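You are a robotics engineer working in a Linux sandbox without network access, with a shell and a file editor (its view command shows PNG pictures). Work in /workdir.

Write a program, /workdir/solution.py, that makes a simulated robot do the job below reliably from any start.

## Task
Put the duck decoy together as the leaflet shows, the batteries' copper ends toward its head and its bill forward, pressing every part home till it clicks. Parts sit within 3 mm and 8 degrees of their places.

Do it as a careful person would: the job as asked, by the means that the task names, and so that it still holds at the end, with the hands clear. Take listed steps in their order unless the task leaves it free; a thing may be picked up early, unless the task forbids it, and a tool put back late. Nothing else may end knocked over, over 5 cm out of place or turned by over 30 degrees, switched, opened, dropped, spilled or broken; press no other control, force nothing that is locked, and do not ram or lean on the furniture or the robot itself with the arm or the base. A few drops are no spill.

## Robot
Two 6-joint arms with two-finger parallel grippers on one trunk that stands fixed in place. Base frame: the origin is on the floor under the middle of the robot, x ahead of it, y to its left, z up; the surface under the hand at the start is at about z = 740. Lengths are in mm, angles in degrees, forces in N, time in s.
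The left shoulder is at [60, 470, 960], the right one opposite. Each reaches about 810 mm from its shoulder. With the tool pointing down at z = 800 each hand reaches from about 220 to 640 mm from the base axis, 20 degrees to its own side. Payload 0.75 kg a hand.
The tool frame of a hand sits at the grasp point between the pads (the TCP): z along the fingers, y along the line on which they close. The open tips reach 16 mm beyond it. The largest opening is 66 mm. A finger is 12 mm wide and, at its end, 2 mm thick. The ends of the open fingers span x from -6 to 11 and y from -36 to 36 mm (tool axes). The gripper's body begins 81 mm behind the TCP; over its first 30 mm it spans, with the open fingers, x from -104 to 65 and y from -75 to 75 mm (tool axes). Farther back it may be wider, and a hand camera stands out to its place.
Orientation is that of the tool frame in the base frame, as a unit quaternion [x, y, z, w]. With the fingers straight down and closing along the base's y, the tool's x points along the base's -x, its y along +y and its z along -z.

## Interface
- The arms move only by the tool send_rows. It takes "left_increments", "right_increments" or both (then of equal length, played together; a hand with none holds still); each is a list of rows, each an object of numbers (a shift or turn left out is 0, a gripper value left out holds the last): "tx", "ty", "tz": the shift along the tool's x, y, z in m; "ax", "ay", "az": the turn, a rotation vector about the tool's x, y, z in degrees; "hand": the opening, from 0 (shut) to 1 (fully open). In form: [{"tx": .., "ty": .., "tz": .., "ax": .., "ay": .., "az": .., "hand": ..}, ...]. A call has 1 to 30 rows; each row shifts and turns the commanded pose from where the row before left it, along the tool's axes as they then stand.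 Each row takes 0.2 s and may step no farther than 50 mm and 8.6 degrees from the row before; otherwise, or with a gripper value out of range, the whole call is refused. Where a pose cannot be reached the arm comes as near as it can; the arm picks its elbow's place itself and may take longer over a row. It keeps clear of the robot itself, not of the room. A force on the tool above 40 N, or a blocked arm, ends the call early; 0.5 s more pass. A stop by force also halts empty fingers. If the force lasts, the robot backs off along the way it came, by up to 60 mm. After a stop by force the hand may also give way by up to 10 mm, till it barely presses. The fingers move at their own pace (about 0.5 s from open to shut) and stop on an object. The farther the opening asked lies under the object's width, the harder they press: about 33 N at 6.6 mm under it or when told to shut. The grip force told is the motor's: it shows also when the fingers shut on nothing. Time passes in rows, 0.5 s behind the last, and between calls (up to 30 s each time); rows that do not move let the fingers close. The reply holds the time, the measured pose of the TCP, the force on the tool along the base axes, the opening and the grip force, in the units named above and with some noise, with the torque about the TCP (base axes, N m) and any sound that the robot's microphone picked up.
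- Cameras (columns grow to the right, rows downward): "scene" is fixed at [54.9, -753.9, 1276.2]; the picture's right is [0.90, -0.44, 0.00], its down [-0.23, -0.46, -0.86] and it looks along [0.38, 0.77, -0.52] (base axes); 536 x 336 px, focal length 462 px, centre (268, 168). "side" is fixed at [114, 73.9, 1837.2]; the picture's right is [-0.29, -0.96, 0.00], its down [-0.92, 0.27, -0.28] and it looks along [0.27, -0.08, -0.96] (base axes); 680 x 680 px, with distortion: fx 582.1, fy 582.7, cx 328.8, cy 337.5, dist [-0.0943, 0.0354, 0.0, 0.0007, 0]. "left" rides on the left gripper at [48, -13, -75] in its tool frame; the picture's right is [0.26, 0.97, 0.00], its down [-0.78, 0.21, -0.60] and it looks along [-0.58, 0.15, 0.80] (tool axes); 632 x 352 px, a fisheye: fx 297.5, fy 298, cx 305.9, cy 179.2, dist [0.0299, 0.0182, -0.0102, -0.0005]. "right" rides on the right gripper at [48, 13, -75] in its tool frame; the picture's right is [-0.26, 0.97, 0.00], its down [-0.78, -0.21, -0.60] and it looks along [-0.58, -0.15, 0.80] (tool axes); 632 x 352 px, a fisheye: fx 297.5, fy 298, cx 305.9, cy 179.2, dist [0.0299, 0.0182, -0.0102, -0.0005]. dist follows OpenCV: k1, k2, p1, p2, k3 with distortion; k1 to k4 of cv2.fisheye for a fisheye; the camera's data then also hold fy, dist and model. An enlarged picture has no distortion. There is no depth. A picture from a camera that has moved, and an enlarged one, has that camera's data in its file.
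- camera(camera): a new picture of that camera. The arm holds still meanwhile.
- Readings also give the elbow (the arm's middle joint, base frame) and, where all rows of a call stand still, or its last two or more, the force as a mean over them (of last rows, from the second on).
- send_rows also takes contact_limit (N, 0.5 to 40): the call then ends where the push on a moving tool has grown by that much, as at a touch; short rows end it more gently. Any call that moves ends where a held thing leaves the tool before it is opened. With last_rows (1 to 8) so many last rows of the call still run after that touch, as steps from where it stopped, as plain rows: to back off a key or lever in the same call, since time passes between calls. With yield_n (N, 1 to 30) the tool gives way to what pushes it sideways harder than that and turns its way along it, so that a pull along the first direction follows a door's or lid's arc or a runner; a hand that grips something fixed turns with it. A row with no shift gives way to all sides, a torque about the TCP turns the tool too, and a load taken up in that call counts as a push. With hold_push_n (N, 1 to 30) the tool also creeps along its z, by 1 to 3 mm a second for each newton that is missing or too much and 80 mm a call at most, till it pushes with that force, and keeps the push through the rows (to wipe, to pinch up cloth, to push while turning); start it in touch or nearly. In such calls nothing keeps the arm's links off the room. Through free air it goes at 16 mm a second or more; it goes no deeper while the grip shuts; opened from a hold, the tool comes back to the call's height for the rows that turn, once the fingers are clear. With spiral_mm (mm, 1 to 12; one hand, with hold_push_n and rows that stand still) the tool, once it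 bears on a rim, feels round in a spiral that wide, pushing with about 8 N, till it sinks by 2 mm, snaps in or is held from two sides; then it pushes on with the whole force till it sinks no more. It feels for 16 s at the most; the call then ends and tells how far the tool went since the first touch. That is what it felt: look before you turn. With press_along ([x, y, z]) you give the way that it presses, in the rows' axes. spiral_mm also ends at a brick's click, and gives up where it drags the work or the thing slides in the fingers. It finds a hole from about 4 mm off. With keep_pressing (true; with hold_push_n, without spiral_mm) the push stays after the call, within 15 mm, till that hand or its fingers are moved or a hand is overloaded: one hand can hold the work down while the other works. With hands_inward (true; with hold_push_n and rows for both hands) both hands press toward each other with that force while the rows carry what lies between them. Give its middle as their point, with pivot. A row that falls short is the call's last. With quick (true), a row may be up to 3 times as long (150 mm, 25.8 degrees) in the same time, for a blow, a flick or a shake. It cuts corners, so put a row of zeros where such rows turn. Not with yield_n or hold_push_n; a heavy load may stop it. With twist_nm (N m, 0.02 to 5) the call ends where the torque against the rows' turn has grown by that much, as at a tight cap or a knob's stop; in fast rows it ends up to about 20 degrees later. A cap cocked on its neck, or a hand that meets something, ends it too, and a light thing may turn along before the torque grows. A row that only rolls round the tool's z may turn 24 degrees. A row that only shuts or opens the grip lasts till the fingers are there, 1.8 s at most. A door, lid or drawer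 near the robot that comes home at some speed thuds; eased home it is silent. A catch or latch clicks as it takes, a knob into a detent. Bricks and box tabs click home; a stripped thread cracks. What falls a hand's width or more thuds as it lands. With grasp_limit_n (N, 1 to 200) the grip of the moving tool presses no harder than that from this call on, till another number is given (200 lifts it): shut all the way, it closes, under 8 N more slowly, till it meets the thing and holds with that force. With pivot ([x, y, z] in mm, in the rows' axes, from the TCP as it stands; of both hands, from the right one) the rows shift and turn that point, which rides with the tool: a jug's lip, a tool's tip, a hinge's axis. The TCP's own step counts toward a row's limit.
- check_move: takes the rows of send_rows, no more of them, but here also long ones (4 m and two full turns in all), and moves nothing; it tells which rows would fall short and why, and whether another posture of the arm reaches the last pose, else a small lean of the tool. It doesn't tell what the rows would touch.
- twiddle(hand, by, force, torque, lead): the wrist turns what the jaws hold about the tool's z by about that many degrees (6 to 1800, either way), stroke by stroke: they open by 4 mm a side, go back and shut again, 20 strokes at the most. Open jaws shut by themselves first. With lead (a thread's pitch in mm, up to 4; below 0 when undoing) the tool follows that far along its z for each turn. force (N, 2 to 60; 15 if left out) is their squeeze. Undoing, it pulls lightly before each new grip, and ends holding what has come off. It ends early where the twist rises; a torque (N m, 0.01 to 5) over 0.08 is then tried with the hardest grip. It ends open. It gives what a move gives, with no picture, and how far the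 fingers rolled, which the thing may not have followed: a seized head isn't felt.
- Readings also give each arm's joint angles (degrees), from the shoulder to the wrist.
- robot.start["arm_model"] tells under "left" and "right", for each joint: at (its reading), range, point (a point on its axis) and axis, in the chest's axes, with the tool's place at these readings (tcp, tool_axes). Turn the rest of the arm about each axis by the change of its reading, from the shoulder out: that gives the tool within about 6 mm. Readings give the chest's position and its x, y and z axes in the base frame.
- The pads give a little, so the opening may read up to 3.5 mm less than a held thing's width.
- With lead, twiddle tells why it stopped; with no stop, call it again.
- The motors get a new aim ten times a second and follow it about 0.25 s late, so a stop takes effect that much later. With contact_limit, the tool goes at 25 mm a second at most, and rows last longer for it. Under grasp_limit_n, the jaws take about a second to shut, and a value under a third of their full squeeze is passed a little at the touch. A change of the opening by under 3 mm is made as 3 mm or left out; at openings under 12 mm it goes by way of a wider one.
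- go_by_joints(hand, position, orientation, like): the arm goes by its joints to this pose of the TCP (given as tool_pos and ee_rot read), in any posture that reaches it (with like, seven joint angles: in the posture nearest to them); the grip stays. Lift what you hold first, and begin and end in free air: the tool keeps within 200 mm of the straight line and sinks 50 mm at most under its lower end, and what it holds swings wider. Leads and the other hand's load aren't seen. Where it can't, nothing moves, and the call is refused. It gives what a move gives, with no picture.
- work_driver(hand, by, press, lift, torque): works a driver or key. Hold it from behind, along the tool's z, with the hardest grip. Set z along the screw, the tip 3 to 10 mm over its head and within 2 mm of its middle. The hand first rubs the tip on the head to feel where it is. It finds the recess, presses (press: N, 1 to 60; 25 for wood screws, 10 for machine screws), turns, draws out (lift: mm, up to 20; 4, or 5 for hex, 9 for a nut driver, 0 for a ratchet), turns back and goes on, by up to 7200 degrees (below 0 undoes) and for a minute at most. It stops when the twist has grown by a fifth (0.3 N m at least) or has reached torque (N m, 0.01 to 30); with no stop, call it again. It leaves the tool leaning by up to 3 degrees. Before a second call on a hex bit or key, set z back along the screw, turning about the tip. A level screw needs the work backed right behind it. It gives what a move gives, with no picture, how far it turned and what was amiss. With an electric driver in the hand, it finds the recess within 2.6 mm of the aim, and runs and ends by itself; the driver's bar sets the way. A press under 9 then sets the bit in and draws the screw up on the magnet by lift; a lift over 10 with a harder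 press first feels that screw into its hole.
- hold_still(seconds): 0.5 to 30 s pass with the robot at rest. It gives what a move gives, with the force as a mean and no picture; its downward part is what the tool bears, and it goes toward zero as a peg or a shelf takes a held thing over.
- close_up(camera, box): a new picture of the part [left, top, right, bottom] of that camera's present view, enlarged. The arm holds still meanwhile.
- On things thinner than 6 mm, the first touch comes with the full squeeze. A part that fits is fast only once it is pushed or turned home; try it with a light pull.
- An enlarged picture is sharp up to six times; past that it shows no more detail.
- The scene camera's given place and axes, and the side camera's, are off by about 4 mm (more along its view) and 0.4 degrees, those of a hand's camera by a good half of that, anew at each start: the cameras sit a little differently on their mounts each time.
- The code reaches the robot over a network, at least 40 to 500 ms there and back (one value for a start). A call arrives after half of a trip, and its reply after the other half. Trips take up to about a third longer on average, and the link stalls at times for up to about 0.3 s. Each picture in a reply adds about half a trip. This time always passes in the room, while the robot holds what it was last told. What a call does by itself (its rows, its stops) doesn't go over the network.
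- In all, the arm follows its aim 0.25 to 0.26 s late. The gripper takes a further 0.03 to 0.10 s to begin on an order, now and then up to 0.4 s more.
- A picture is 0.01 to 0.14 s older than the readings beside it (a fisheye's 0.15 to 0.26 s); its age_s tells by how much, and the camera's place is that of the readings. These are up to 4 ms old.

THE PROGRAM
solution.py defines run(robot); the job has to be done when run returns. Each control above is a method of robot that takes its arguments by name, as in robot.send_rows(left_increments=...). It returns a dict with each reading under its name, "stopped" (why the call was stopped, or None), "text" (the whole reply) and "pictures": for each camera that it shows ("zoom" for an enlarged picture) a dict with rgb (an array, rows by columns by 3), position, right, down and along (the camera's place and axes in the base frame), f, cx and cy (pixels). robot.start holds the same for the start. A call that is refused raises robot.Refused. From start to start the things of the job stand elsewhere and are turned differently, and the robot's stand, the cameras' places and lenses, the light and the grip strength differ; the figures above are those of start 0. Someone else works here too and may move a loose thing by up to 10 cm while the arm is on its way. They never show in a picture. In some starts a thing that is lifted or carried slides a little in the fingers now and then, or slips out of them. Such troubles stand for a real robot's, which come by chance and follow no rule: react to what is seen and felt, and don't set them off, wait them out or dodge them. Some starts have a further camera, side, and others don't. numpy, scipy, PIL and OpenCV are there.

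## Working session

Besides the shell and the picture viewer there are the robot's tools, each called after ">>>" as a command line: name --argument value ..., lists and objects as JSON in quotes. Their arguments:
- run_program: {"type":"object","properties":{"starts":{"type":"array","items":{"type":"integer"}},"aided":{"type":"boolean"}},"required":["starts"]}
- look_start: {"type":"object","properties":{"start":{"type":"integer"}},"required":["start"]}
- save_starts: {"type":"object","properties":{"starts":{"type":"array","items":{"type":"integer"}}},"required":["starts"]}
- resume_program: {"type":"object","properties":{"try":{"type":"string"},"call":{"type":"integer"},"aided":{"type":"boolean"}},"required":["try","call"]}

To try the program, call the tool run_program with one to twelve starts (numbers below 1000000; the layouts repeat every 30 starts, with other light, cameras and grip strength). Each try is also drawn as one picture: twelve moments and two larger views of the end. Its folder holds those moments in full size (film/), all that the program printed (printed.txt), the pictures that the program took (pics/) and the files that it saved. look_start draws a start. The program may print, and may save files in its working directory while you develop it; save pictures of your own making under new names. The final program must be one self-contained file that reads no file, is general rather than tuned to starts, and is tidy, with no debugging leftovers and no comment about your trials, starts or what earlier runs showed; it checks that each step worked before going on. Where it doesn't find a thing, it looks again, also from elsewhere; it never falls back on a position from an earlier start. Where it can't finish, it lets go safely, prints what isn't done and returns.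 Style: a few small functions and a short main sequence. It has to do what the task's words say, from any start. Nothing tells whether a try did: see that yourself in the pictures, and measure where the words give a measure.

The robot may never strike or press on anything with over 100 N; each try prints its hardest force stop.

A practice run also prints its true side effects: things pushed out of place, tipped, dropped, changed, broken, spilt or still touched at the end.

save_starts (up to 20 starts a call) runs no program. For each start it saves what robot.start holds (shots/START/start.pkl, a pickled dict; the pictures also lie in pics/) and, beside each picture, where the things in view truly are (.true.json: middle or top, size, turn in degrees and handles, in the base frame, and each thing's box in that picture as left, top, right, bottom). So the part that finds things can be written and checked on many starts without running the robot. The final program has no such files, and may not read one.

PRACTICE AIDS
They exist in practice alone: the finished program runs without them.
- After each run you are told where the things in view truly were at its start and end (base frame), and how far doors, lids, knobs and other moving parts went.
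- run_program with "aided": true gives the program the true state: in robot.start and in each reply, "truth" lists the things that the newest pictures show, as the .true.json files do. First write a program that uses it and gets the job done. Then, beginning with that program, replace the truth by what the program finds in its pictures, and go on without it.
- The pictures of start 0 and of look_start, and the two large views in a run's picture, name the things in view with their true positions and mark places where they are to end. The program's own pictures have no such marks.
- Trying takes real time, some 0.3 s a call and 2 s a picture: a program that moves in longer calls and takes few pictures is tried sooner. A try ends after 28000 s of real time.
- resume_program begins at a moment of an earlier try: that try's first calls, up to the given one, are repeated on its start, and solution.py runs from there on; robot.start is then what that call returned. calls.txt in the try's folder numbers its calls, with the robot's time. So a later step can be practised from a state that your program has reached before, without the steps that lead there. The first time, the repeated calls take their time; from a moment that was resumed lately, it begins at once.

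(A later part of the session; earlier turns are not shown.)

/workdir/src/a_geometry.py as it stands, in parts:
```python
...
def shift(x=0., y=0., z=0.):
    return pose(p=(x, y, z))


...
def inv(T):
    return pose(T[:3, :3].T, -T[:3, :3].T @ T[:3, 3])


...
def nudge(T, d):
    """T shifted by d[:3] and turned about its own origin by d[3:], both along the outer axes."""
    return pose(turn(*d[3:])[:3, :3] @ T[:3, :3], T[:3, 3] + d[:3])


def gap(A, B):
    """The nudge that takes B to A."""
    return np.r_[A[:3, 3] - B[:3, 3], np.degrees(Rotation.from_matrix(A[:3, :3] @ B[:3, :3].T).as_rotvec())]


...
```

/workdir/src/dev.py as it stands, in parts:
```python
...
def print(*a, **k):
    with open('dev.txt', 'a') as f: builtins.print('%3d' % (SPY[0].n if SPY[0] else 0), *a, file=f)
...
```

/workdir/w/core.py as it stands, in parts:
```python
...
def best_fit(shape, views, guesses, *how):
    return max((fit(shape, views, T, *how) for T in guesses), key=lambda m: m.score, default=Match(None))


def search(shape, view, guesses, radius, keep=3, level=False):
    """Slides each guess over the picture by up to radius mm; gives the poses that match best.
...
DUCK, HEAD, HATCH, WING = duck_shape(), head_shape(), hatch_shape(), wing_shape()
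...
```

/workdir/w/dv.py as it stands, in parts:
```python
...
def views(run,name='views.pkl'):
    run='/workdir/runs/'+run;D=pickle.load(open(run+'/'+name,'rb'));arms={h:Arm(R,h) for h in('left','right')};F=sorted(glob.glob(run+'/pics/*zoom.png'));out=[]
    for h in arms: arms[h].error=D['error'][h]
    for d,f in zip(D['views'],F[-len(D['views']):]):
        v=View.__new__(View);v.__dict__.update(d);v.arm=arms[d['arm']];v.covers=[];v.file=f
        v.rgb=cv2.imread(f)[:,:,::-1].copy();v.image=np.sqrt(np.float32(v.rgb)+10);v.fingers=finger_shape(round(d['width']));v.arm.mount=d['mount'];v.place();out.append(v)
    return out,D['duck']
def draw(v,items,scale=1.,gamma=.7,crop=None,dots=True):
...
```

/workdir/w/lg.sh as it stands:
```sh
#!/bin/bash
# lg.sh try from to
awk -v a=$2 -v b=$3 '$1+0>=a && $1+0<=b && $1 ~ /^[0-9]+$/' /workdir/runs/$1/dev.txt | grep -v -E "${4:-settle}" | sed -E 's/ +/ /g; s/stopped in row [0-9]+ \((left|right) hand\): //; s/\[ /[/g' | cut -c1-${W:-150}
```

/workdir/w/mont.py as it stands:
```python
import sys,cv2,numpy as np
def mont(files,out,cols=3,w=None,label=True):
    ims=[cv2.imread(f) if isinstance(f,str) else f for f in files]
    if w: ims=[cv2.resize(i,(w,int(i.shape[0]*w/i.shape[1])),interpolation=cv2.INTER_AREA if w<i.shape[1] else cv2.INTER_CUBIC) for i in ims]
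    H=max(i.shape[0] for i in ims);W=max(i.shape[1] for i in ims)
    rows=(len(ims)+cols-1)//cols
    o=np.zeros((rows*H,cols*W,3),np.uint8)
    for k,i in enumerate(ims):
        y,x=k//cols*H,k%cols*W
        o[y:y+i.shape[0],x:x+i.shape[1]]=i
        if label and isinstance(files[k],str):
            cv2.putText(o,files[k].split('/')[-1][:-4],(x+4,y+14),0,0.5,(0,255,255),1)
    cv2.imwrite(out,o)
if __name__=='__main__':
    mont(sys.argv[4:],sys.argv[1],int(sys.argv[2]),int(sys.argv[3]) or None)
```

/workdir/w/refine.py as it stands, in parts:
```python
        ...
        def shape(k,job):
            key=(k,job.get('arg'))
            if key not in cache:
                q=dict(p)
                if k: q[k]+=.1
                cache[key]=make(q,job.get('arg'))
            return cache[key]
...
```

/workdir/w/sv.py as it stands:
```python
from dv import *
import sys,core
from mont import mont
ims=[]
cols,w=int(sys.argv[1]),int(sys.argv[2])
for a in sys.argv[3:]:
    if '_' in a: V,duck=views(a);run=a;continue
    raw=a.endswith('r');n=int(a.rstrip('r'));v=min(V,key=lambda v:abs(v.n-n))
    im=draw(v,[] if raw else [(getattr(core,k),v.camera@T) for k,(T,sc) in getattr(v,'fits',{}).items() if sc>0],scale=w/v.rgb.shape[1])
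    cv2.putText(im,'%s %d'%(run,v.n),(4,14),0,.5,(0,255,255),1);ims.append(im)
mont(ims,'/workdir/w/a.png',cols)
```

View /workdir/w/a.png

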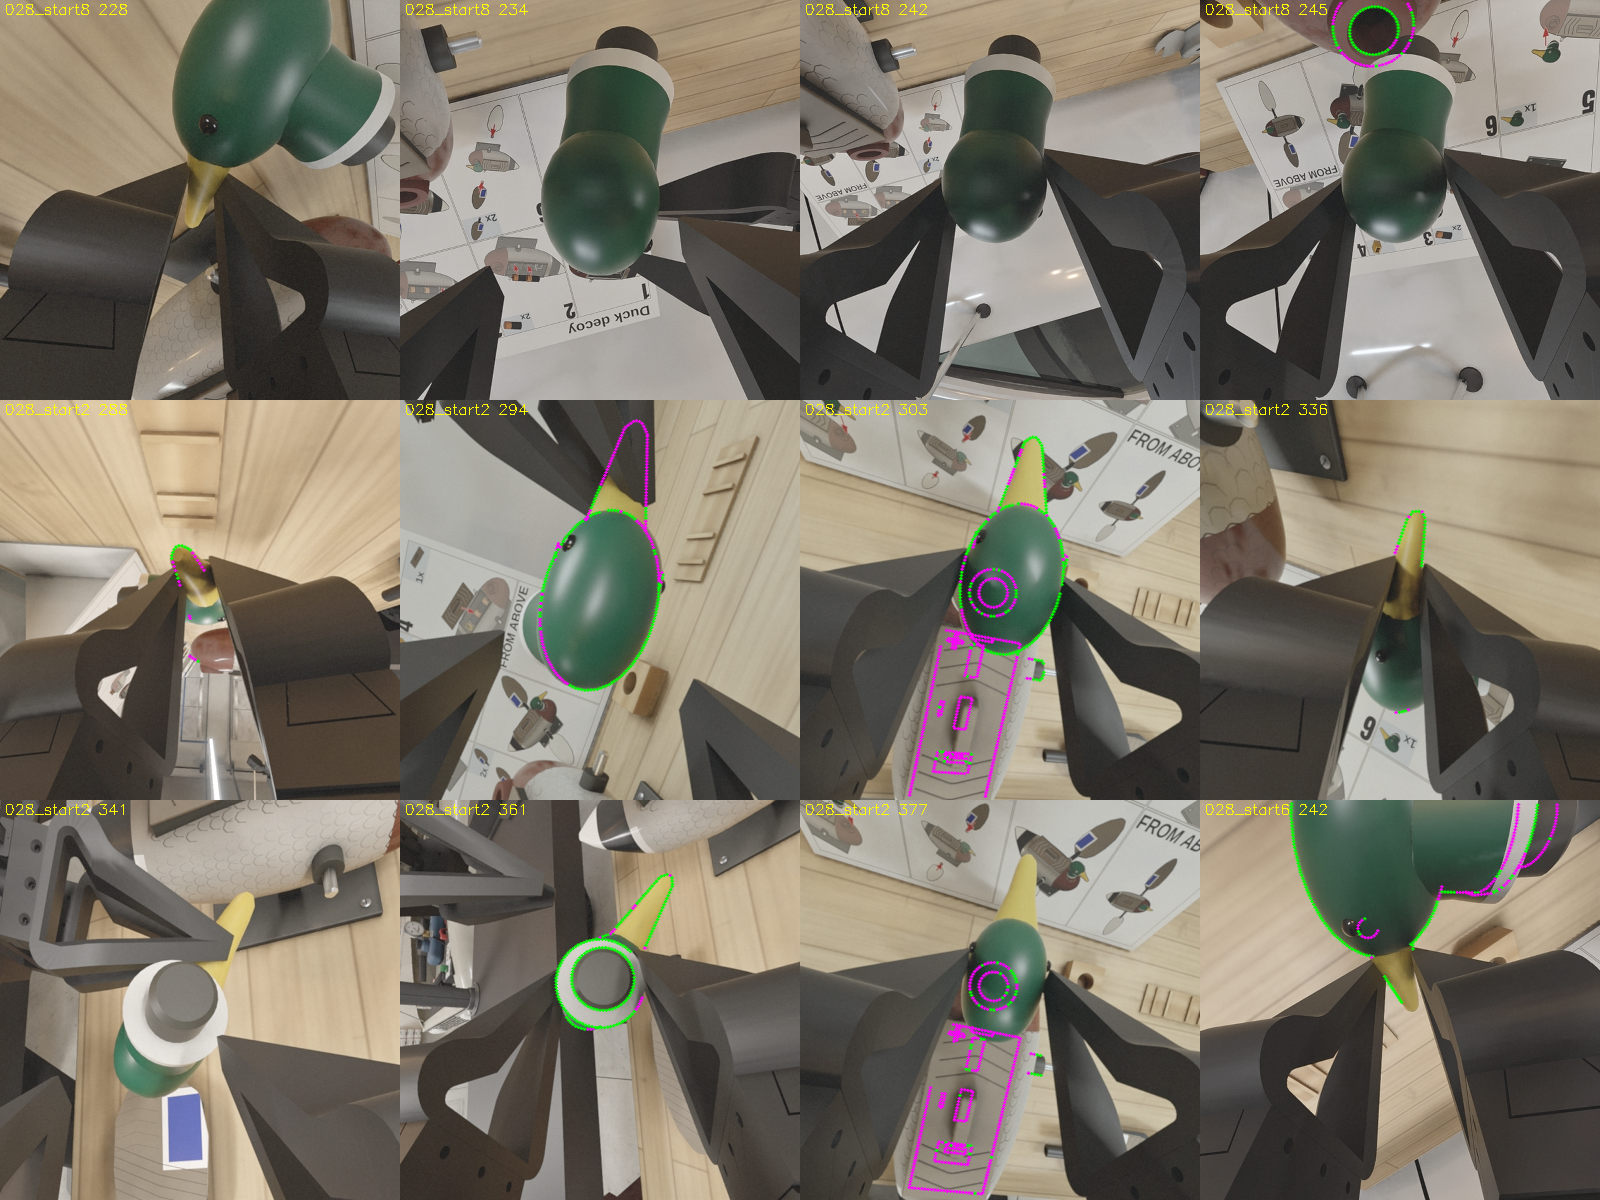

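```bash
cd /workdir/w; cat dv.py ed.py; cat > t20.py <<'E'
from dv import *
import sys,core,time
from mont import mont
rng=np.random.default_rng(0)
def wide(shape,view,T,n=120,ang=15):
    mid=shift(*shape.middle)
    guesses=[nudge(T@mid,d)@inv(mid) for d in rng.normal(0,[4,4,4,ang,ang,ang],(n,6))]
    return best_fit(shape,[view],search(shape,view,guesses,20,8),[5,5,5,10,10,10],(16,12,8,4,3))
ims=[]
for a in sys.argv[1:]:
    if '_' in a: V,duck=views(a);run=a;continue
    v=min(V,key=lambda v:abs(v.n-int(a)));T=v.camera@v.fits['HEAD'][0]
    t=time.time();ms=[wide(HEAD,v,T) for _ in range(3)];t=time.time()-t
    m=max(ms,key=lambda m:m.score)
    print(run,v.n,'%.1fs'%(t/3),*['%s %.2f %d'%(gap(inv(v.tool)@m.pose,inv(v.tool)@T).round(0),m.share,m.count) for m in ms])
    im=draw(v,[(HEAD,m.pose)],scale=400/v.rgb.shape[1]);cv2.putText(im,'%s %d'%(run,v.n),(4,14),0,.5,(0,255,255),1);ims.append(im)
mont(ims,'/workdir/w/a.png',4)
E
export OMP_NUM_THREADS=1 OPENBLAS_NUM_THREADS=1; python3 t20.py 028_start8 228 234 242 245 028_start2 288 294 303 336 341 353 377 028_start6 242
```

```text
from core import *
import pickle,glob,json
np.set_printoptions(precision=2,suppress=True,linewidth=220)
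START=pickle.load(open('/workdir/shots/0/start.pkl','rb'))
class R:
    start=START
    hold_still=camera=staticmethod(lambda **k:START)
def views(run,name='views.pkl'):
    run='/workdir/runs/'+run;D=pickle.load(open(run+'/'+name,'rb'));arms={h:Arm(R,h) for h in('left','right')};F=sorted(glob.glob(run+'/pics/*zoom.png'));out=[]
    for h in arms: arms[h].error=D['error'][h]
    for d,f in zip(D['views'],F[-len(D['views']):]):
        v=View.__new__(View);v.__dict__.update(d);v.arm=arms[d['arm']];v.covers=[];v.file=f
        v.rgb=cv2.imread(f)[:,:,::-1].copy();v.image=np.sqrt(np.float32(v.rgb)+10);v.fingers=finger_shape(round(d['width']));v.arm.mount=d['mount'];v.place();out.append(v)
    return out,D['duck']
def draw(v,items,scale=1.,gamma=.7,crop=None,dots=True):
    im=cv2.resize((255*(v.rgb[:,:,::-1]/255)**gamma).astype(np.uint8),None,fx=scale,fy=scale,interpolation=cv2.INTER_CUBIC)
    for shape,T in items:
        X,n,tint=shape.edges(v,T)
        if not len(X): continue
        u=v.pixels(carry(T,X));at,s=v.crossings(u,n,tint,4);ok=(s*np.exp(-.5*(at/.9)**2)).max(1)>.15
        for p,o in zip(u,ok): cv2.circle(im,tuple(((p+.5)*scale*16-8).astype(int).tolist()),16,(0,255,0) if o else (255,0,255),-1,cv2.LINE_AA,4)
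    if crop is not None: x0,y0,x1,y1=(np.array(crop)*scale).astype(int);im=im[y0:y1,x0:x1]
    return im
def sub(f,a,b):
    f='/workdir/src/'+f;s=open(f).read(); assert s.count(a)==1,(f,a,s.count(a)); open(f,'w').write(s.replace(a,b))
def between(f,a,z,b):
    """replace from a up to (not including) z"""
    f='/workdir/src/'+f;s=open(f).read(); assert s.count(a)==1,(f,a,s.count(a)); i=s.index(a); k=s.index(z,i+len(a)) if z else len(s); open(f,'w').write(s[:i]+b+s[k:])
028_start8 228 1.1s [  1.   2. -13. -20.   5.  -3.] 0.86 281 [  1.   2. -13. -20.   5.  -3.] 0.86 280 [  1.   2. -13. -20.   5.  -3.] 0.87 282
028_start8 234 1.1s [ -1.  16.  -6. -14.   1.  19.] 0.77 296 [ -1.  16.  -6. -14.   1.  20.] 0.76 297 [ -1.  16.  -6. -14.   1.  19.] 0.77 297
028_start8 242 1.1s [ -3.  12.  -0. -14.  -3.  11.] 0.79 235 [ -3.  12.  -0. -15.  -3.  10.] 0.79 234 [ -3.  12.  -0. -15.  -3.  10.] 0.79 235
028_start8 245 1.1s [ -3.  12.  -0. -10.  -2.  13.] 0.87 238 [ -3.  12.  -0. -10.  -2.  13.] 0.87 235 [ -3.  12.  -0. -10.  -2.  13.] 0.87 235
028_start2 288 0.7s [14.  8. 11. -5. 18. -3.] 0.65 46 [13. -2.  7. 13. 24. -7.] 0.74 35 [11.  7. 17. -7. 15. -2.] 0.61 44
028_start2 294 1.0s [  1. -12.  -6.  13.  -3.  11.] 0.57 298 [  1. -12.  -6.  13.  -3.  11.] 0.56 298 [  1. -12.  -6.  13.  -3.  11.] 0.56 298
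028_start2 303 0.9s [ 0. -3. -1.  3. -0.  3.] 0.73 192 [ 1. -7. -1.  6. -0.  7.] 0.77 190 [ 1. -7. -2.  6. -0.  7.] 0.77 190
028_start2 336 0.6s [-1.  4.  7. 11.  2.  1.] 0.95 40 [-1.  4.  8. 13.  0.  1.] 0.97 39 [  6.  -1.  -4. -11.  -5.  -6.] 0.97 38
028_start2 341 1.2s [-7. 12. -8. 14. 15. 11.] 0.80 294 [-7. 12. -8. 14. 15. 11.] 0.80 294 [-7. 12. -8. 14. 15. 11.] 0.80 294
028_start2 353 1.1s [-9.  7. -3.  8. 14.  8.] 0.88 304 [-9.  7. -3.  8. 14.  8.] 0.88 304 [-9.  7. -3.  8. 14.  8.] 0.88 305
028_start2 377 1.0s [ 0.  5. 16. -3.  6. -4.] 0.78 139 [ 0. -3. 17.  5.  7.  3.] 0.81 138 [ 0.  8. 16. -5.  6. -7.] 0.78 139
028_start6 242 1.1s [ -2.  -0.  -8. -15.  -2.   1.] 0.80 235 [ -2.  -0.  -8. -15.  -2.   1.] 0.80 235 [ -2.  -0.  -8. -15.  -2.   1.] 0.80 235
```

View /workdir/w/a.png

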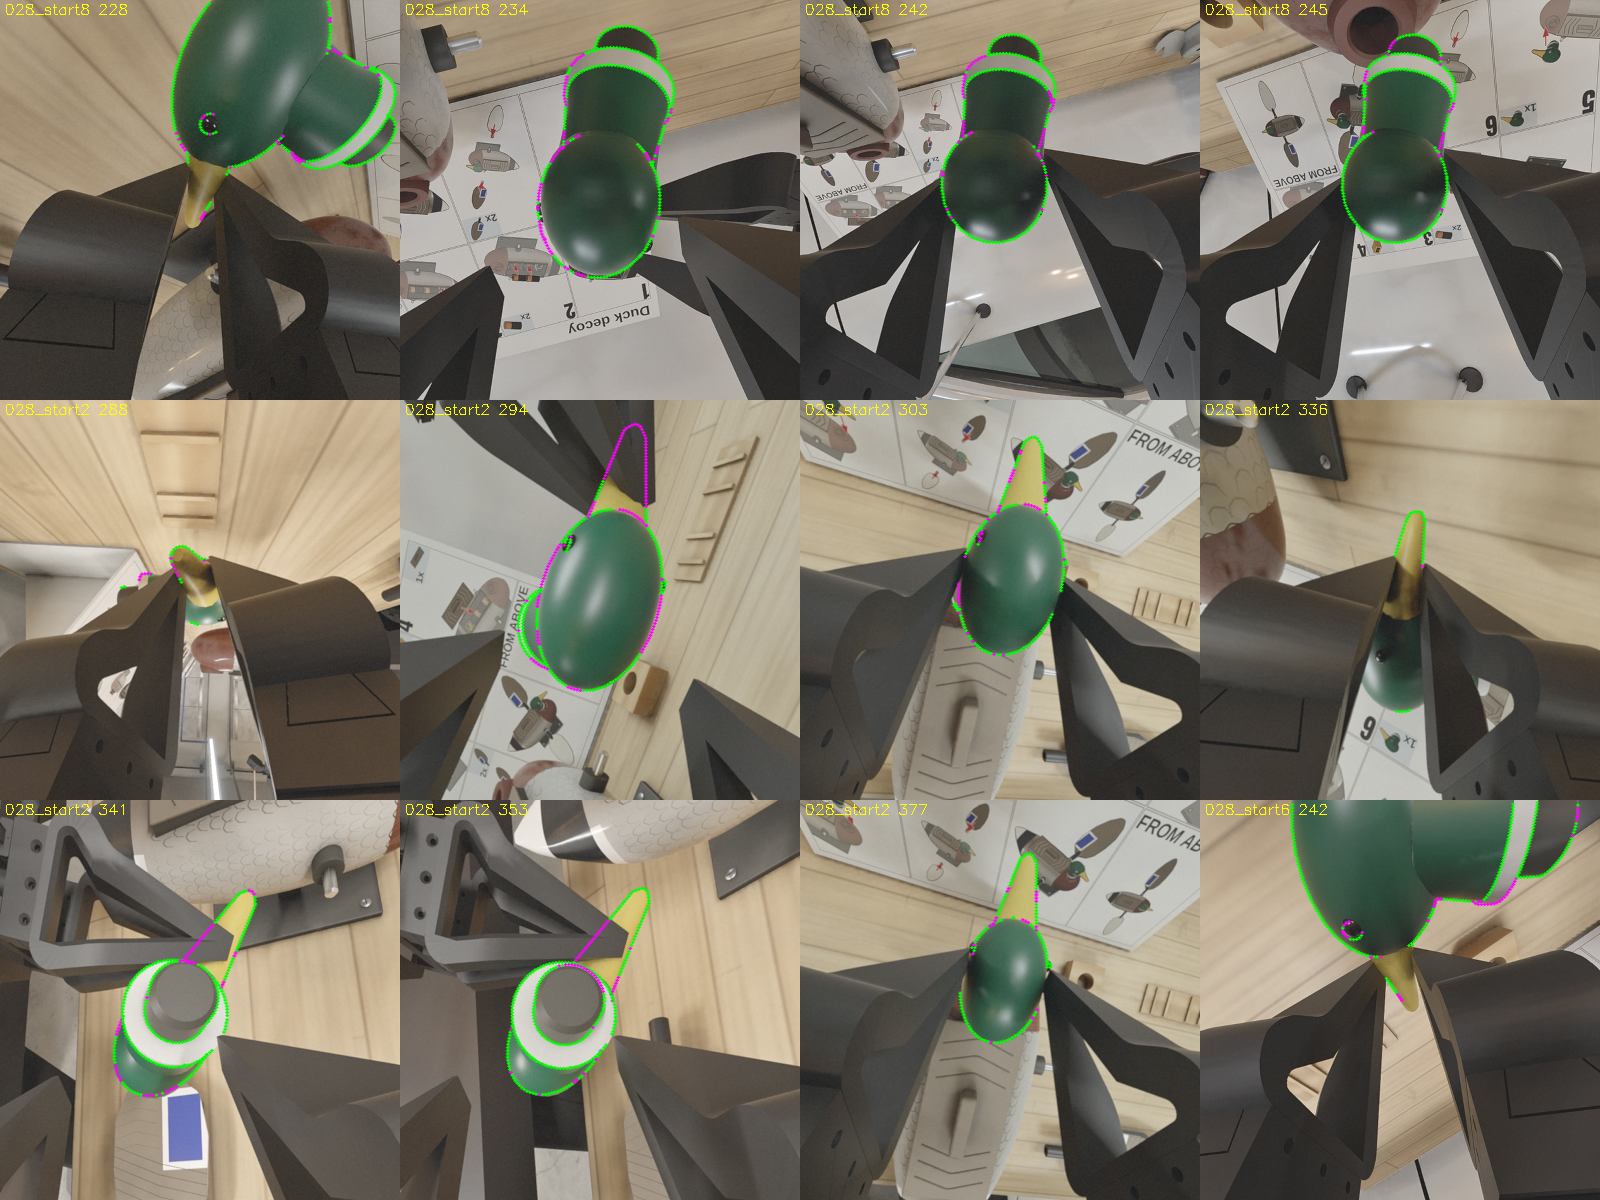

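```bash
cd /workdir/w; W=150 ./lg.sh 028_start8 81 112 | cut -c1-150; echo; W=120 ./lg.sh 028_start15 0 112 'settle|sight' | head -70; echo;  W=150 ./lg.sh 028_start5 63 135
```

```text
 81 look battery [0.3 -0.1 0.4 1. 0.2 -0.3] 0.86 274
 81 STATE s1 call 81 time 226.4 real 313
 81 battery 37 R50[0.1 0.2 -1. ] L26[-0.2 -0.8 -0.6] R26[0.8 0.2 -0.6] R26[0.3 0. -1. ] [315.9 -144.9 751. ]
 84 look battery [-1.1 -1.1 0.5 -2.9 1.8 0.6] 1.00 228
 87 at grasp [-0.7 -0.9 0.5 -0.4 0.2 -0.1] [-1.3 -2.4 1.6]
 88 width 49.0 50 [0.5 0.6 0.8 0. -0.1 0.1] [-2.2 -2.7 2.1]
 89 ** None the held thing left the tool; the comm []
 89 the right arm was stopped: the held thing left the tool; the commanded pose is now the measured one
 94 survey [-104. -118.] right
 94 blob battery [-92. -42. -112.] 0.89 0.82 66
 94 battery 43 R50[0.3 0.6 -0.7] L26[-0.3 -0.9 -0. ] R26[1. 0.2 -0.2] R26[0.3 0. -1. ] [340.2 -103.1 751.5]
 98 look battery [-0.5 0.4 0.2 0.1 -1.9 -1. ] 0.96 226
 98 battery 49 R50[0.3 0.6 -0.7] L26[-0.5 -0.7 -0.5] R26[0.8 0.4 -0.4] R26[0.3 0. -1. ] [339.7 -102.7 751.7]
101 look battery [0.3 -0.4 0.7 -2.7 1.4 -0.1] 0.89 231
104 at grasp [0.8 -0.7 0.1 -0.4 -0.3 -0.1] [-2. -1.8 1.1]
105 width 49.0 50 [0.3 -0.3 -0.1 -0.3 -0.1 0.2] [-4.2 -6.1 5.2]
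105 the right arm cannot go straight on from here
105 battery 40 held L26[0.1 -0.9 -0.4] R26[0.9 0.3 -0.4] R26[0.3 0. -1. ] [344. 58. 960.8]
105 there is no free way for the right arm
105 battery 40 held L26[-0.6 -0.7 -0.4] R26[-0.2 0.9 -0.3] R26[0.3 0. -1. ] [358.7 121.7 922.2]
108 in hand [1.8 -0.3 0.8 -1.5 1. 0.1] 0.87 109 slid [1.9 -0.3 0.5 -1.2 5.4 0. ] 0.94 118
111 look battery [0.7 -0.4 -2.6 -0.8 -0.6 -0.4] 0.87 168

 9 first right 0 0.97 300
 46 duck [415.7 -157.8 865.8 0. 0. -0.4] 2.5081537158800415 [0.3 0.4 -0.5 -2. 3.4 -1.3 -1.5 1.2 2.4 0.1 -0.2 -0. ] [0. 0
 48 leaflet [159.8 33.8 -126. -0.3 0.1 7.5] 1.00 208
 51 leaflet [160.7 33.1 -126.4 -0.5 0.3 7.7] 0.97 336
 53 survey [26. -262.2] right
 53 blob wing [-93.7 -221.3 -112. ] 0.98 0.94 166
 53 blob hatch [-0.4 -46. -112. ] 0.76 0.72 147
 55 near [11.6 -49.5 -106.8 141.9 -0.8 -0.1] 0.54 0.29 290
 55 blob hatch [310.1 -252.4 -112. ] 0.95 0.45 144
 57 near [281.4 -278. -107.9 110.4 -113.7 -25.5] 0.55 0.20 441
 57 blob hatch [-170.5 -328.7 -112. ] 0.76 0.31 92
 59 near [-173.1 -332.7 -107.5 114.4 111.7 27.7] 0.45 0.21 494
 59 blob head [10.6 -186.1 -112. ] 0.99 0.97 116
 59 blob battery [13.5 -326.1 -112. ] 0.96 0.88 48
 59 blob battery [96.6 -450.7 -112. ] 0.79 0.58 19
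 61 near [93.5 -478.7 -105.6 -3.4 -3.1 -90. ] 0.40 0.26 198
 63 survey [26. 265.8] left
 63 blob wing [-122.2 242.9 -112. ] 0.99 0.94 117
 63 blob hatch [-175.4 75.3 -112. ] 0.82 0.48 145
 66 near [-168.2 99.6 -105.2 128.1 125.8 -3.1] 0.49 0.25 503
 66 blob hatch [-3.4 82. -112. ] 0.75 0.68 144
 68 near [3.7 37.5 -109.5 -2.3 -179.2 2.3] 0.54 0.44 309
 68 blob hatch [-57.8 286.4 -112. ] 0.76 0.68 312
 71 near [19.7 295. -123.3 1. 0.2 -169.6] 0.72 0.63 621
 73 near [19. 295.2 -120.6 0.3 0.8 10.3] 0.72 0.64 637
 75 near [33. 297.9 -121.1 -0.9 0.5 -169.7] 0.99 0.97 631
 75 blob receiver [119.1 405.1 -112. ] 0.89 0.80 28
 77 near [112.9 408.9 -120.9 67. 72.4 -65.2] 1.00 0.98 109
 80 near [113.4 409.1 -121. 65.4 72.6 -66.7] 0.99 0.97 149
 84 survey [-121.1 -141.1] right
 87 survey [87.2 417.3] left
 90 survey [150.7 -175.2] right
 93 survey [-142.5 203.1] left
 96 survey [-146.9 -380.9] right
 98 survey [-125.6 -209. ] right
101 survey [149.3 172.9] left
103 survey [263.3 428. ] left
105 survey [-134.4 215. ] left
108 survey [160.1 8.8] right
110 survey [-117.6 -209.1] right
112 survey [32.8 -426.3] right
112 blob battery [253.4 -343.9 -112. ] 0.96 0.91 46
112 battery [19.7 -309.5 -113.8 0.7 -0. 82.3]
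112 battery [264.1 -350.8 -113.5 -0.1 0.7 -38.3]
112 receiver [113.4 409.1 -121. 65.4 72.6 -66.7]
112 hatch [33. 297.9 -121.1 -0.9 0.5 -169.7]
112 head [-26. -179. -109.2 75.3 53.9 55.7]
112 wing [-109.5 133.8 -112.9 -0.6 3.4 -0.2]
112 wing [-110.1 -133.7 -115.6 -2. -5.2 -179.4]
112 STATE s0 call 112 time 430.3 real 579
112 battery 7 R26[-0. 0. -1.] R26[0. -0. -1.] [435.4 -467.3 752. ]

 63 survey [28.3 -262. ] right
 63 blob wing [-87.7 -222.1 -112. ] 0.96 0.87 162
 63 blob head [32.5 -374. -112. ] 0.99 0.94 102
 63 blob battery [8.3 -226. -112. ] 0.91 0.83 58
 63 blob battery [168.4 -305.8 -112. ] 0.96 0.92 50
 63 battery [-6.1 -216.3 -113.9 2.5 0.6 149.6]
 63 battery [172.9 -290.8 -113.4 8.2 -4.4 133.7]
 63 receiver [65.7 112. -119.1 93.5 52. -96.3]
 63 hatch [141.3 367.6 -121.5 1.1 1.8 -171.3]
 63 head [-7.2 -380. -108.1 60.9 76.4 79. ]
 63 wing [-111.7 132.6 -114. 0.4 3.1 -0.5]
 63 wing [-107.8 -134. -113. -2.3 -4.5 -179.6]
 63 STATE s0 call 63 time 192.5 real 298
 63 battery 7 R26[-0. 0. -1.] R26[0. 0. -1.] [370.8 -270.8 751.8]
 67 look battery [-39.5 -0.6 -0. -1. -1.7 -2.7] 0.10 182
 69 survey [-3.7 -218. ] right
 69 blob battery [-31.8 -158. -112. ] 0.97 0.89 32
 71 near [-46.6 -149.3 -113.7 -0.1 2. 129.2] 0.99 0.97 198
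 71 battery 7 R26[-0. -0. -1.] R26[0. 0. -1.] [330.3 -203.7 752.1]
 74 look battery [0.4 -0.1 0.8 0.8 1.1 -0.1] 1.00 229
 76 at grasp [0.4 0.7 0.8 0. -0.1 -0. ] [0.6 0. 1.8]
 77 width 25.0 26 [0.3 0.6 -0.2 0. -0.2 -0.1] [1.5 -1. 11.8]
 79 in hand [-0.1 0.1 0. -0.5 -0.3 0. ] 0.90 102 slid [-0.1 0.1 0. -0.2 -0.3 0. ] 0.90 103
 79 battery 4 held R26[0. 0. -1.] [416.9 -54.4 849.2]
 80 ** thud the held thing left the tool; the comm []
 80 the right arm was stopped: the held thing left the tool; the commanded pose is now the measured one
 85 survey [-7.8 -130. ] right
 85 blob battery [-11.9 -98. -112. ] 0.89 0.81 38
 87 near [-17.9 -81.9 -114.4 0.1 2.2 142.6] 0.99 0.96 170
 87 battery 42 R26[-0.5 0.5 -0.7] L26[0. -0.8 -0.6] R26[-0.3 0.9 -0.2] R26[0. 0. -1.] [359. -136.4 751.4]
 90 look battery [-0.9 0.7 1.8 1.6 -0.5 0. ] 0.93 272
 96 at grasp [5.8 -8.9 0.1 0.1 -0.1 -1.1] [-0.8 -28.1 16.7]
 97 width 25.1 26 [1.4 -2.2 -0.5 -0.1 0.6 -1.6] [-1.9 -19. 15.8]
 99 in hand [-5.9 0.3 4.7 -0.2 0. -0.3] 0.88 121 slid [-5.9 0.3 4.8 -0.3 0. -0.3] 0.90 119
 99 battery 32 held L26[-0.5 -0.8 -0.4] R26[-0.1 1. -0.2] R26[0. 0. -1.] [379.3 79.2 978.9]
102 in hand [-0.2 -0.1 0.5 0.1 0.2 0.1] 0.90 119 slid [-0.2 -0.1 0.5 0.1 0.2 0. ] 0.91 118
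105 look battery [0.7 1.2 -2.1 -0.7 0.9 0.1] 0.81 198
108 at grasp [-0.1 1.9 -0.2 0.2 0.1 -0.1] [4.3 -2. -0.6]
109 width 25.2 26 [0.4 1.6 -0.8 0. 0.1 0.1] [5.3 -1.8 -0.1]
112 in hand [0.6 0.3 3. -0.9 -0.2 0.5] 0.86 87 slid [0.6 0.3 3. -0.7 -0.2 0.2] 0.85 86
112 battery 19 held R26[0.3 0.5 -0.8] R26[0. 0. -1.] [466.9 59.7 899.1]
116 in hand [0.5 0.9 0.4 -2.4 3.2 0.4] 0.71 91 slid [-1.1 -0.1 0.3 -0.3 -2.7 0. ] 0.71 87
119 look battery [-1.1 0.2 -1.5 3.3 1.7 -1.5] 1.00 129
125 at grasp [-7.5 7.5 0.3 0.3 0.2 0.5] [-1.6 -3.8 1. ]
126 width 25.1 26 [-5.7 6.7 0.6 0.3 0. 0.2] [1.1 -3.5 2.1]
129 in hand [0.3 -0.1 -2.7 -0. 1.2 2.3] 0.96 102 slid [0.3 -0.1 -2.8 0. 1.2 2.3] 0.96 102
129 battery 7 held R26[-0. -0. -1.] [416.9 -54.4 849.2]
133 in hand [0. -0. -0.1 -0. 0.1 -0.1] 0.71 102 slid [0.7 -0.4 -1.9 0.9 -2.1 1. ] 0.78 106
133 duck [-0.1 -0.1 -0.5 -0. -0. -0. ] 0.89 342
```

```bash
cd /workdir/w; W=150 ./lg.sh 028_start5 90 126 'in hand|battery' | cut -c1-150; python3 - <<'E'
import pickle,numpy as np
np.set_printoptions(precision=1,suppress=True,linewidth=200)
import glob,re
mx=[]
for f in glob.glob('/workdir/runs/02[78]*/dev.txt'):
    t=[np.abs(eval(l[l.index('[['):])).max() for l in open(f) if 'settle' in l]
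    print(f.split('/')[-2],len(t),np.percentile(t,[50,90,100]).round(2).tolist())
E
export OMP_NUM_THREADS=1; python3 sv.py 3 450 028_start5 87r 90r 99r
```

```text
 91 settle [9.1 -10.7 8. ] [[0.08, 0.32, -0.22], [0.3, 0.31, 0.04]]
 92 settle [9.7 -10.3 6.3] [[0.08, 0.32, -0.22], [0.6, 0.61, 0.04]]
 93 settle [9.9 -9.9 6.1] [[0.08, 0.32, -0.36], [0.9, 0.91, 0.04]]
 94 settle [10.2 -9.5 6. ] [[0.08, 0.32, -0.4], [1.2, 1.21, 0.04]]
 95 settle [1.9 -5.2 -6. ] [[0.08, 0.32, -0.4], [1.5, 0.91, 0.04]]
 96 at grasp [5.8 -8.9 0.1 0.1 -0.1 -1.1] [-0.8 -28.1 16.7]
 97 width 25.1 26 [1.4 -2.2 -0.5 -0.1 0.6 -1.6] [-1.9 -19. 15.8]
106 settle [1.6 0.8 -2.4] [[0.0, -0.19, 0.0], [0.07, 0.0, 0.18]]
107 settle [0.2 -0.2 -0.8] [[0.0, -0.27, 0.0], [0.06, 0.0, 0.23]]
108 at grasp [-0.1 1.9 -0.2 0.2 0.1 -0.1] [4.3 -2. -0.6]
109 width 25.2 26 [0.4 1.6 -0.8 0. 0.1 0.1] [5.3 -1.8 -0.1]
120 settle [-0.8 1. -7.8] [[-0.03, 0.0, -0.08], [1.5, 0.61, -0.07]]
121 settle [-10.9 8. 0.3] [[-0.03, 0.08, -0.08], [1.2, 0.61, -0.19]]
122 settle [-2.1 0. -7.5] [[-0.03, 0.08, 0.0], [1.2, 0.31, -0.19]]
123 settle [-2.8 3.2 -3.5] [[-0.03, -0.19, 0.0], [1.2, 0.31, -0.09]]
124 settle [-0.9 0.9 0.9] [[-0.04, -0.18, 0.0], [1.2, 0.31, -0.03]]
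125 at grasp [-7.5 7.5 0.3 0.3 0.2 0.5] [-1.6 -3.8 1. ]
126 width 25.1 26 [-5.7 6.7 0.6 0.3 0. 0.2] [1.1 -3.5 2.1]
028_start17 52 [0.51, 0.92, 1.25]
028_start15 9 [0.24, 0.28, 0.35]
028_start5 45 [0.67, 1.2, 1.5]
028_start28 21 [0.2, 0.33, 0.38]
028_start9 27 [0.52, 0.74, 0.75]
028_start11 45 [0.33, 0.51, 0.6]
028_start0 52 [0.32, 0.87, 1.15]
028_start12 88 [0.51, 0.85, 1.14]
028_start6 54 [0.5, 1.06, 1.08]
027_start4 52 [0.32, 0.61, 0.84]
028_start10 19 [0.34, 0.51, 0.53]
028_start8 62 [0.41, 0.59, 0.83]
027_start1 39 [0.26, 0.49, 0.52]
028_start2 67 [0.47, 0.69, 0.98]Traceback (most recent call last):
  File "/workdir/w/sv.py", line 7, in <module>
    if '_' in a: V,duck=views(a);run=a;continue
                        ~~~~~^^^
  File "/workdir/w/dv.py", line 9, in views
    run='/workdir/runs/'+run;D=pickle.load(open(run+'/'+name,'rb'));arms={h:Arm(R,h) for h in('left','right')};F=sorted(glob.glob(run+'/pics/*zoom.png'));out=[]
                                           ~~~~^^^^^^^^^^^^^^^^^^^
FileNotFoundError: [Errno 2] No such file or directory: '/workdir/runs/028_start5/views.pkl'
```

View /workdir/w/a.png

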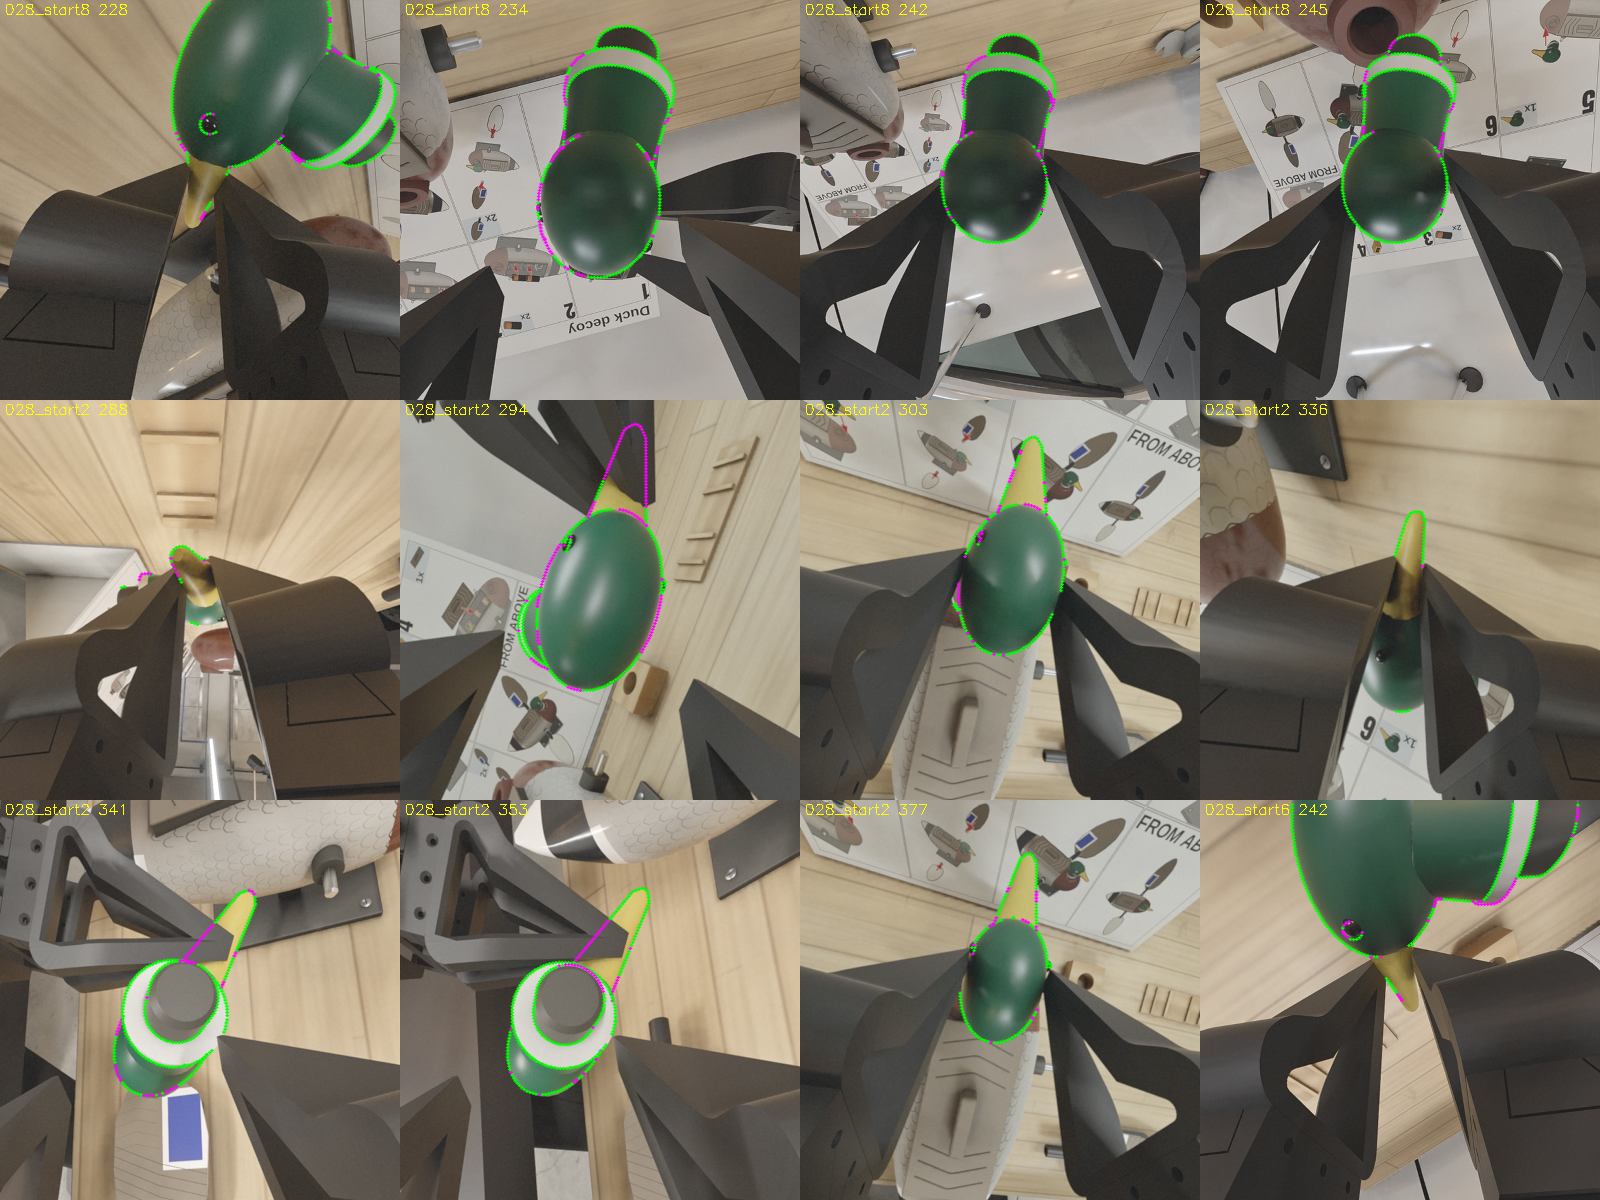

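```bash
cd /workdir/w; grep settle ../runs/028_start17/dev.txt | sed -E 's/ +/ /g' | cut -c1-90; ls ../runs/028_start5/pics | tail -30 | tr '\n' ' '; ls ../runs/028_start5/
```

```text
 83 settle [-0. 1. 0.4] [[-0.09, 0.0, 0.0], [0.0, 0.06, -0.05]]
 90 settle [-1. -0.4 -0.7] [[-0.1, 0.05, -0.16], [0.0, 0.07, -0.15]]
 91 settle [1.3 0.8 0.2] [[-0.06, 0.05, -0.09], [0.0, 0.07, -0.15]]
 92 settle [-1.7 0.1 -2.6] [[-0.06, 0.05, -0.09], [-0.06, 0.07, -0.43]]
 93 settle [-2.1 -1.1 -1.3] [[-0.07, 0.05, -0.35], [-0.06, 0.07, -0.43]]
 94 settle [ 0.3 0.4 -1.2] [[-0.07, 0.05, -0.54], [-0.06, 0.09, -0.43]]
103 settle [1.2 0.2 1. ] [[-0.07, 0.3, -0.46], [0.0, 0.11, -0.43]]
110 settle [-1.1 0.1 -0.1] [[-0.09, 0.29, -0.46], [-0.12, 0.03, -0.26]]
111 settle [ 0.1 -1. -1.7] [[-0.09, 0.24, -0.46], [-0.12, 0.03, -0.36]]
112 settle [-0.1 -1. -0.4] [[-0.09, 0.21, -0.43], [-0.07, 0.03, -0.36]]
113 settle [0.4 1.7 0.4] [[-0.09, 0.21, -0.43], [-0.1, 0.03, -0.36]]
114 settle [-0.5 0.5 0.4] [[-0.11, 0.27, -0.43], [-0.1, 0.03, -0.42]]
127 settle [-1.1 -0.4 -2.8] [[-0.04, 0.0, 0.28], [0.0, -0.28, 0.0]]
128 settle [ 1.8 -1.5 3.6] [[-0.06, 0.22, 0.28], [0.0, -0.28, -0.11]]
129 settle [ 0.2 0. -0.1] [[-0.06, 0.22, 0.19], [0.0, -0.24, -0.11]]
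141 settle [ 1.5 -0.8 0.9] [[-0.11, 0.3, -0.56], [-0.12, 0.09, -0.42]]
142 settle [-0. 0.2 0.2] [[-0.11, 0.3, -0.53], [-0.14, 0.11, -0.42]]
155 settle [-1.2 0.9 -1. ] [[-0.08, 0.01, -0.08], [-0.11, -0.1, 0.09]]
156 settle [-0.3 0.3 -1.1] [[-0.06, 0.01, -0.07], [-0.11, -0.18, 0.09]]
170 settle [ 0.4 -0.8 0.3] [[-0.11, 0.29, -0.69], [-0.12, 0.15, -0.34]]
179 settle [0.7 0.6 0.2] [[-0.11, 0.29, -0.69], [-0.12, 0.13, -0.29]]
191 settle [ 1. -1.7 0.6] [[0.03, 0.31, -0.54], [-0.09, 0.24, -0.41]]
192 settle [ 1.1 -1.8 0.1] [[0.03, 0.31, -0.75], [-0.01, 0.39, -0.41]]
193 settle [ 0.4 -0.7 -0.3] [[0.03, 0.31, -0.93], [0.01, 0.48, -0.41]]
204 settle [-0.4 -0.5 0.1] [[-0.2, -0.13, -0.18], [-0.17, -0.12, 0.22]]
211 settle [-1.3 1.2 -0.5] [[-0.17, -0.16, -0.18], [-0.17, -0.12, 0.44]]
212 settle [-0.2 -0.1 0.3] [[-0.17, -0.16, -0.18], [-0.18, -0.12, 0.44]]
226 settle [-0.5 -0.9 -2.2] [[0.12, 0.51, -0.88], [0.01, 0.42, -0.56]]
237 settle [ 0.3 0.1 -1.3] [[-0.13, -0.1, -0.18], [-0.2, -0.25, 0.29]]
247 settle [-0.9 -0.6 -3.3] [[-0.14, -0.32, -0.18], [-0.2, -0.25, 0.44]]
248 settle [-1. 0.6 -2.7] [[-0.14, -0.36, -0.18], [-0.2, -0.25, 0.39]]
249 settle [ 1.3 -2. 9.5] [[-0.14, -0.32, 0.12], [-0.2, -0.25, 0.39]]
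250 settle [ 0.2 -0.4 -5.5] [[-0.14, -0.32, 0.12], [-0.2, -0.55, 0.45]]
251 settle [ 1. 1.7 -1.7] [[-0.14, -0.46, 0.12], [-0.2, -0.55, 0.62]]
265 settle [-0.9 -0.5 -3.2] [[0.09, 0.59, -1.02], [-0.01, 0.37, -1.09]]
266 settle [-0.1 -1. 1.5] [[0.09, 0.83, -1.25], [-0.01, 0.37, -1.09]]
278 settle [ 2.1 -1.3 1.5] [[-0.14, -0.25, 0.25], [-0.19, -0.52, 0.32]]
279 settle [ 1.2 -1.1 0.7] [[-0.14, -0.25, 0.25], [-0.19, -0.5, 0.36]]
280 settle [ 1.1 -0.3 0.1] [[-0.14, -0.25, 0.25], [-0.21, -0.5, 0.36]]
287 settle [-0.8 0.8 -1.9] [[-0.19, -0.25, 0.15], [-0.14, -0.57, 0.25]]
288 settle [ 0.6 -1.6 2.9] [[-0.19, -0.34, 0.45], [-0.16, -0.57, 0.25]]
289 settle [ 1.2 -1.1 1.7] [[-0.19, -0.39, 0.45], [-0.16, -0.57, 0.55]]
290 settle [-0.7 1.3 0.5] [[-0.23, -0.12, 0.45], [-0.16, -0.57, 0.25]]
291 settle [-1.6 1. -1.7] [[-0.22, -0.12, 0.21], [-0.16, -0.54, 0.25]]
308 settle [4.5 2. 1.4] [[0.02, 0.84, -1.22], [0.02, 0.35, -0.79]]
309 settle [ 1.7 0.7 -0.1] [[0.02, 0.84, -1.22], [0.02, 0.35, -0.72]]
310 settle [ 1.3 0.5 -0.2] [[0.02, 0.84, -1.22], [0.07, 0.35, -0.71]]
322 settle [ 0.1 -0.6 0.1] [[-0.18, 0.18, 0.06], [-0.31, -0.47, -0.05]]
336 settle [0.6 0.6 0.7] [[-0.03, 0.3, -0.75], [-0.2, 0.31, -0.61]]
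347 settle [ 1.4 -0.8 0.3] [[-0.03, 0.3, -0.7], [-0.14, 0.31, -0.61]]
348 settle [ 1. -0.1 0.2] [[-0.03, 0.3, -0.7], [-0.07, 0.31, -0.6]]
349 settle [0.8 0. 0.2] [[-0.03, 0.3, -0.7], [-0.02, 0.31, -0.6]]
209_zoom.json 209_zoom.png 211_zoom.json 211_zoom.png 222_zoom.json 222_zoom.png 226_zoom.json 226_zoom.png 239_zoom.json 239_zoom.png 242_zoom.json 242_zoom.png 249_zoom.json 249_zoom.png 252_zoom.json 252_zoom.png 261_zoom.json 261_zoom.png 265_zoom.json 265_zoom.png 272_zoom.json 272_zoom.png 275_zoom.json 275_zoom.png 279_zoom.json 279_zoom.png 287_zoom.json 287_zoom.png 290_zoom.json 290_zoom.png dev.txt
pics
printed.txt
s0.pkl
s1.pkl
s2.pkl
solution.py
```

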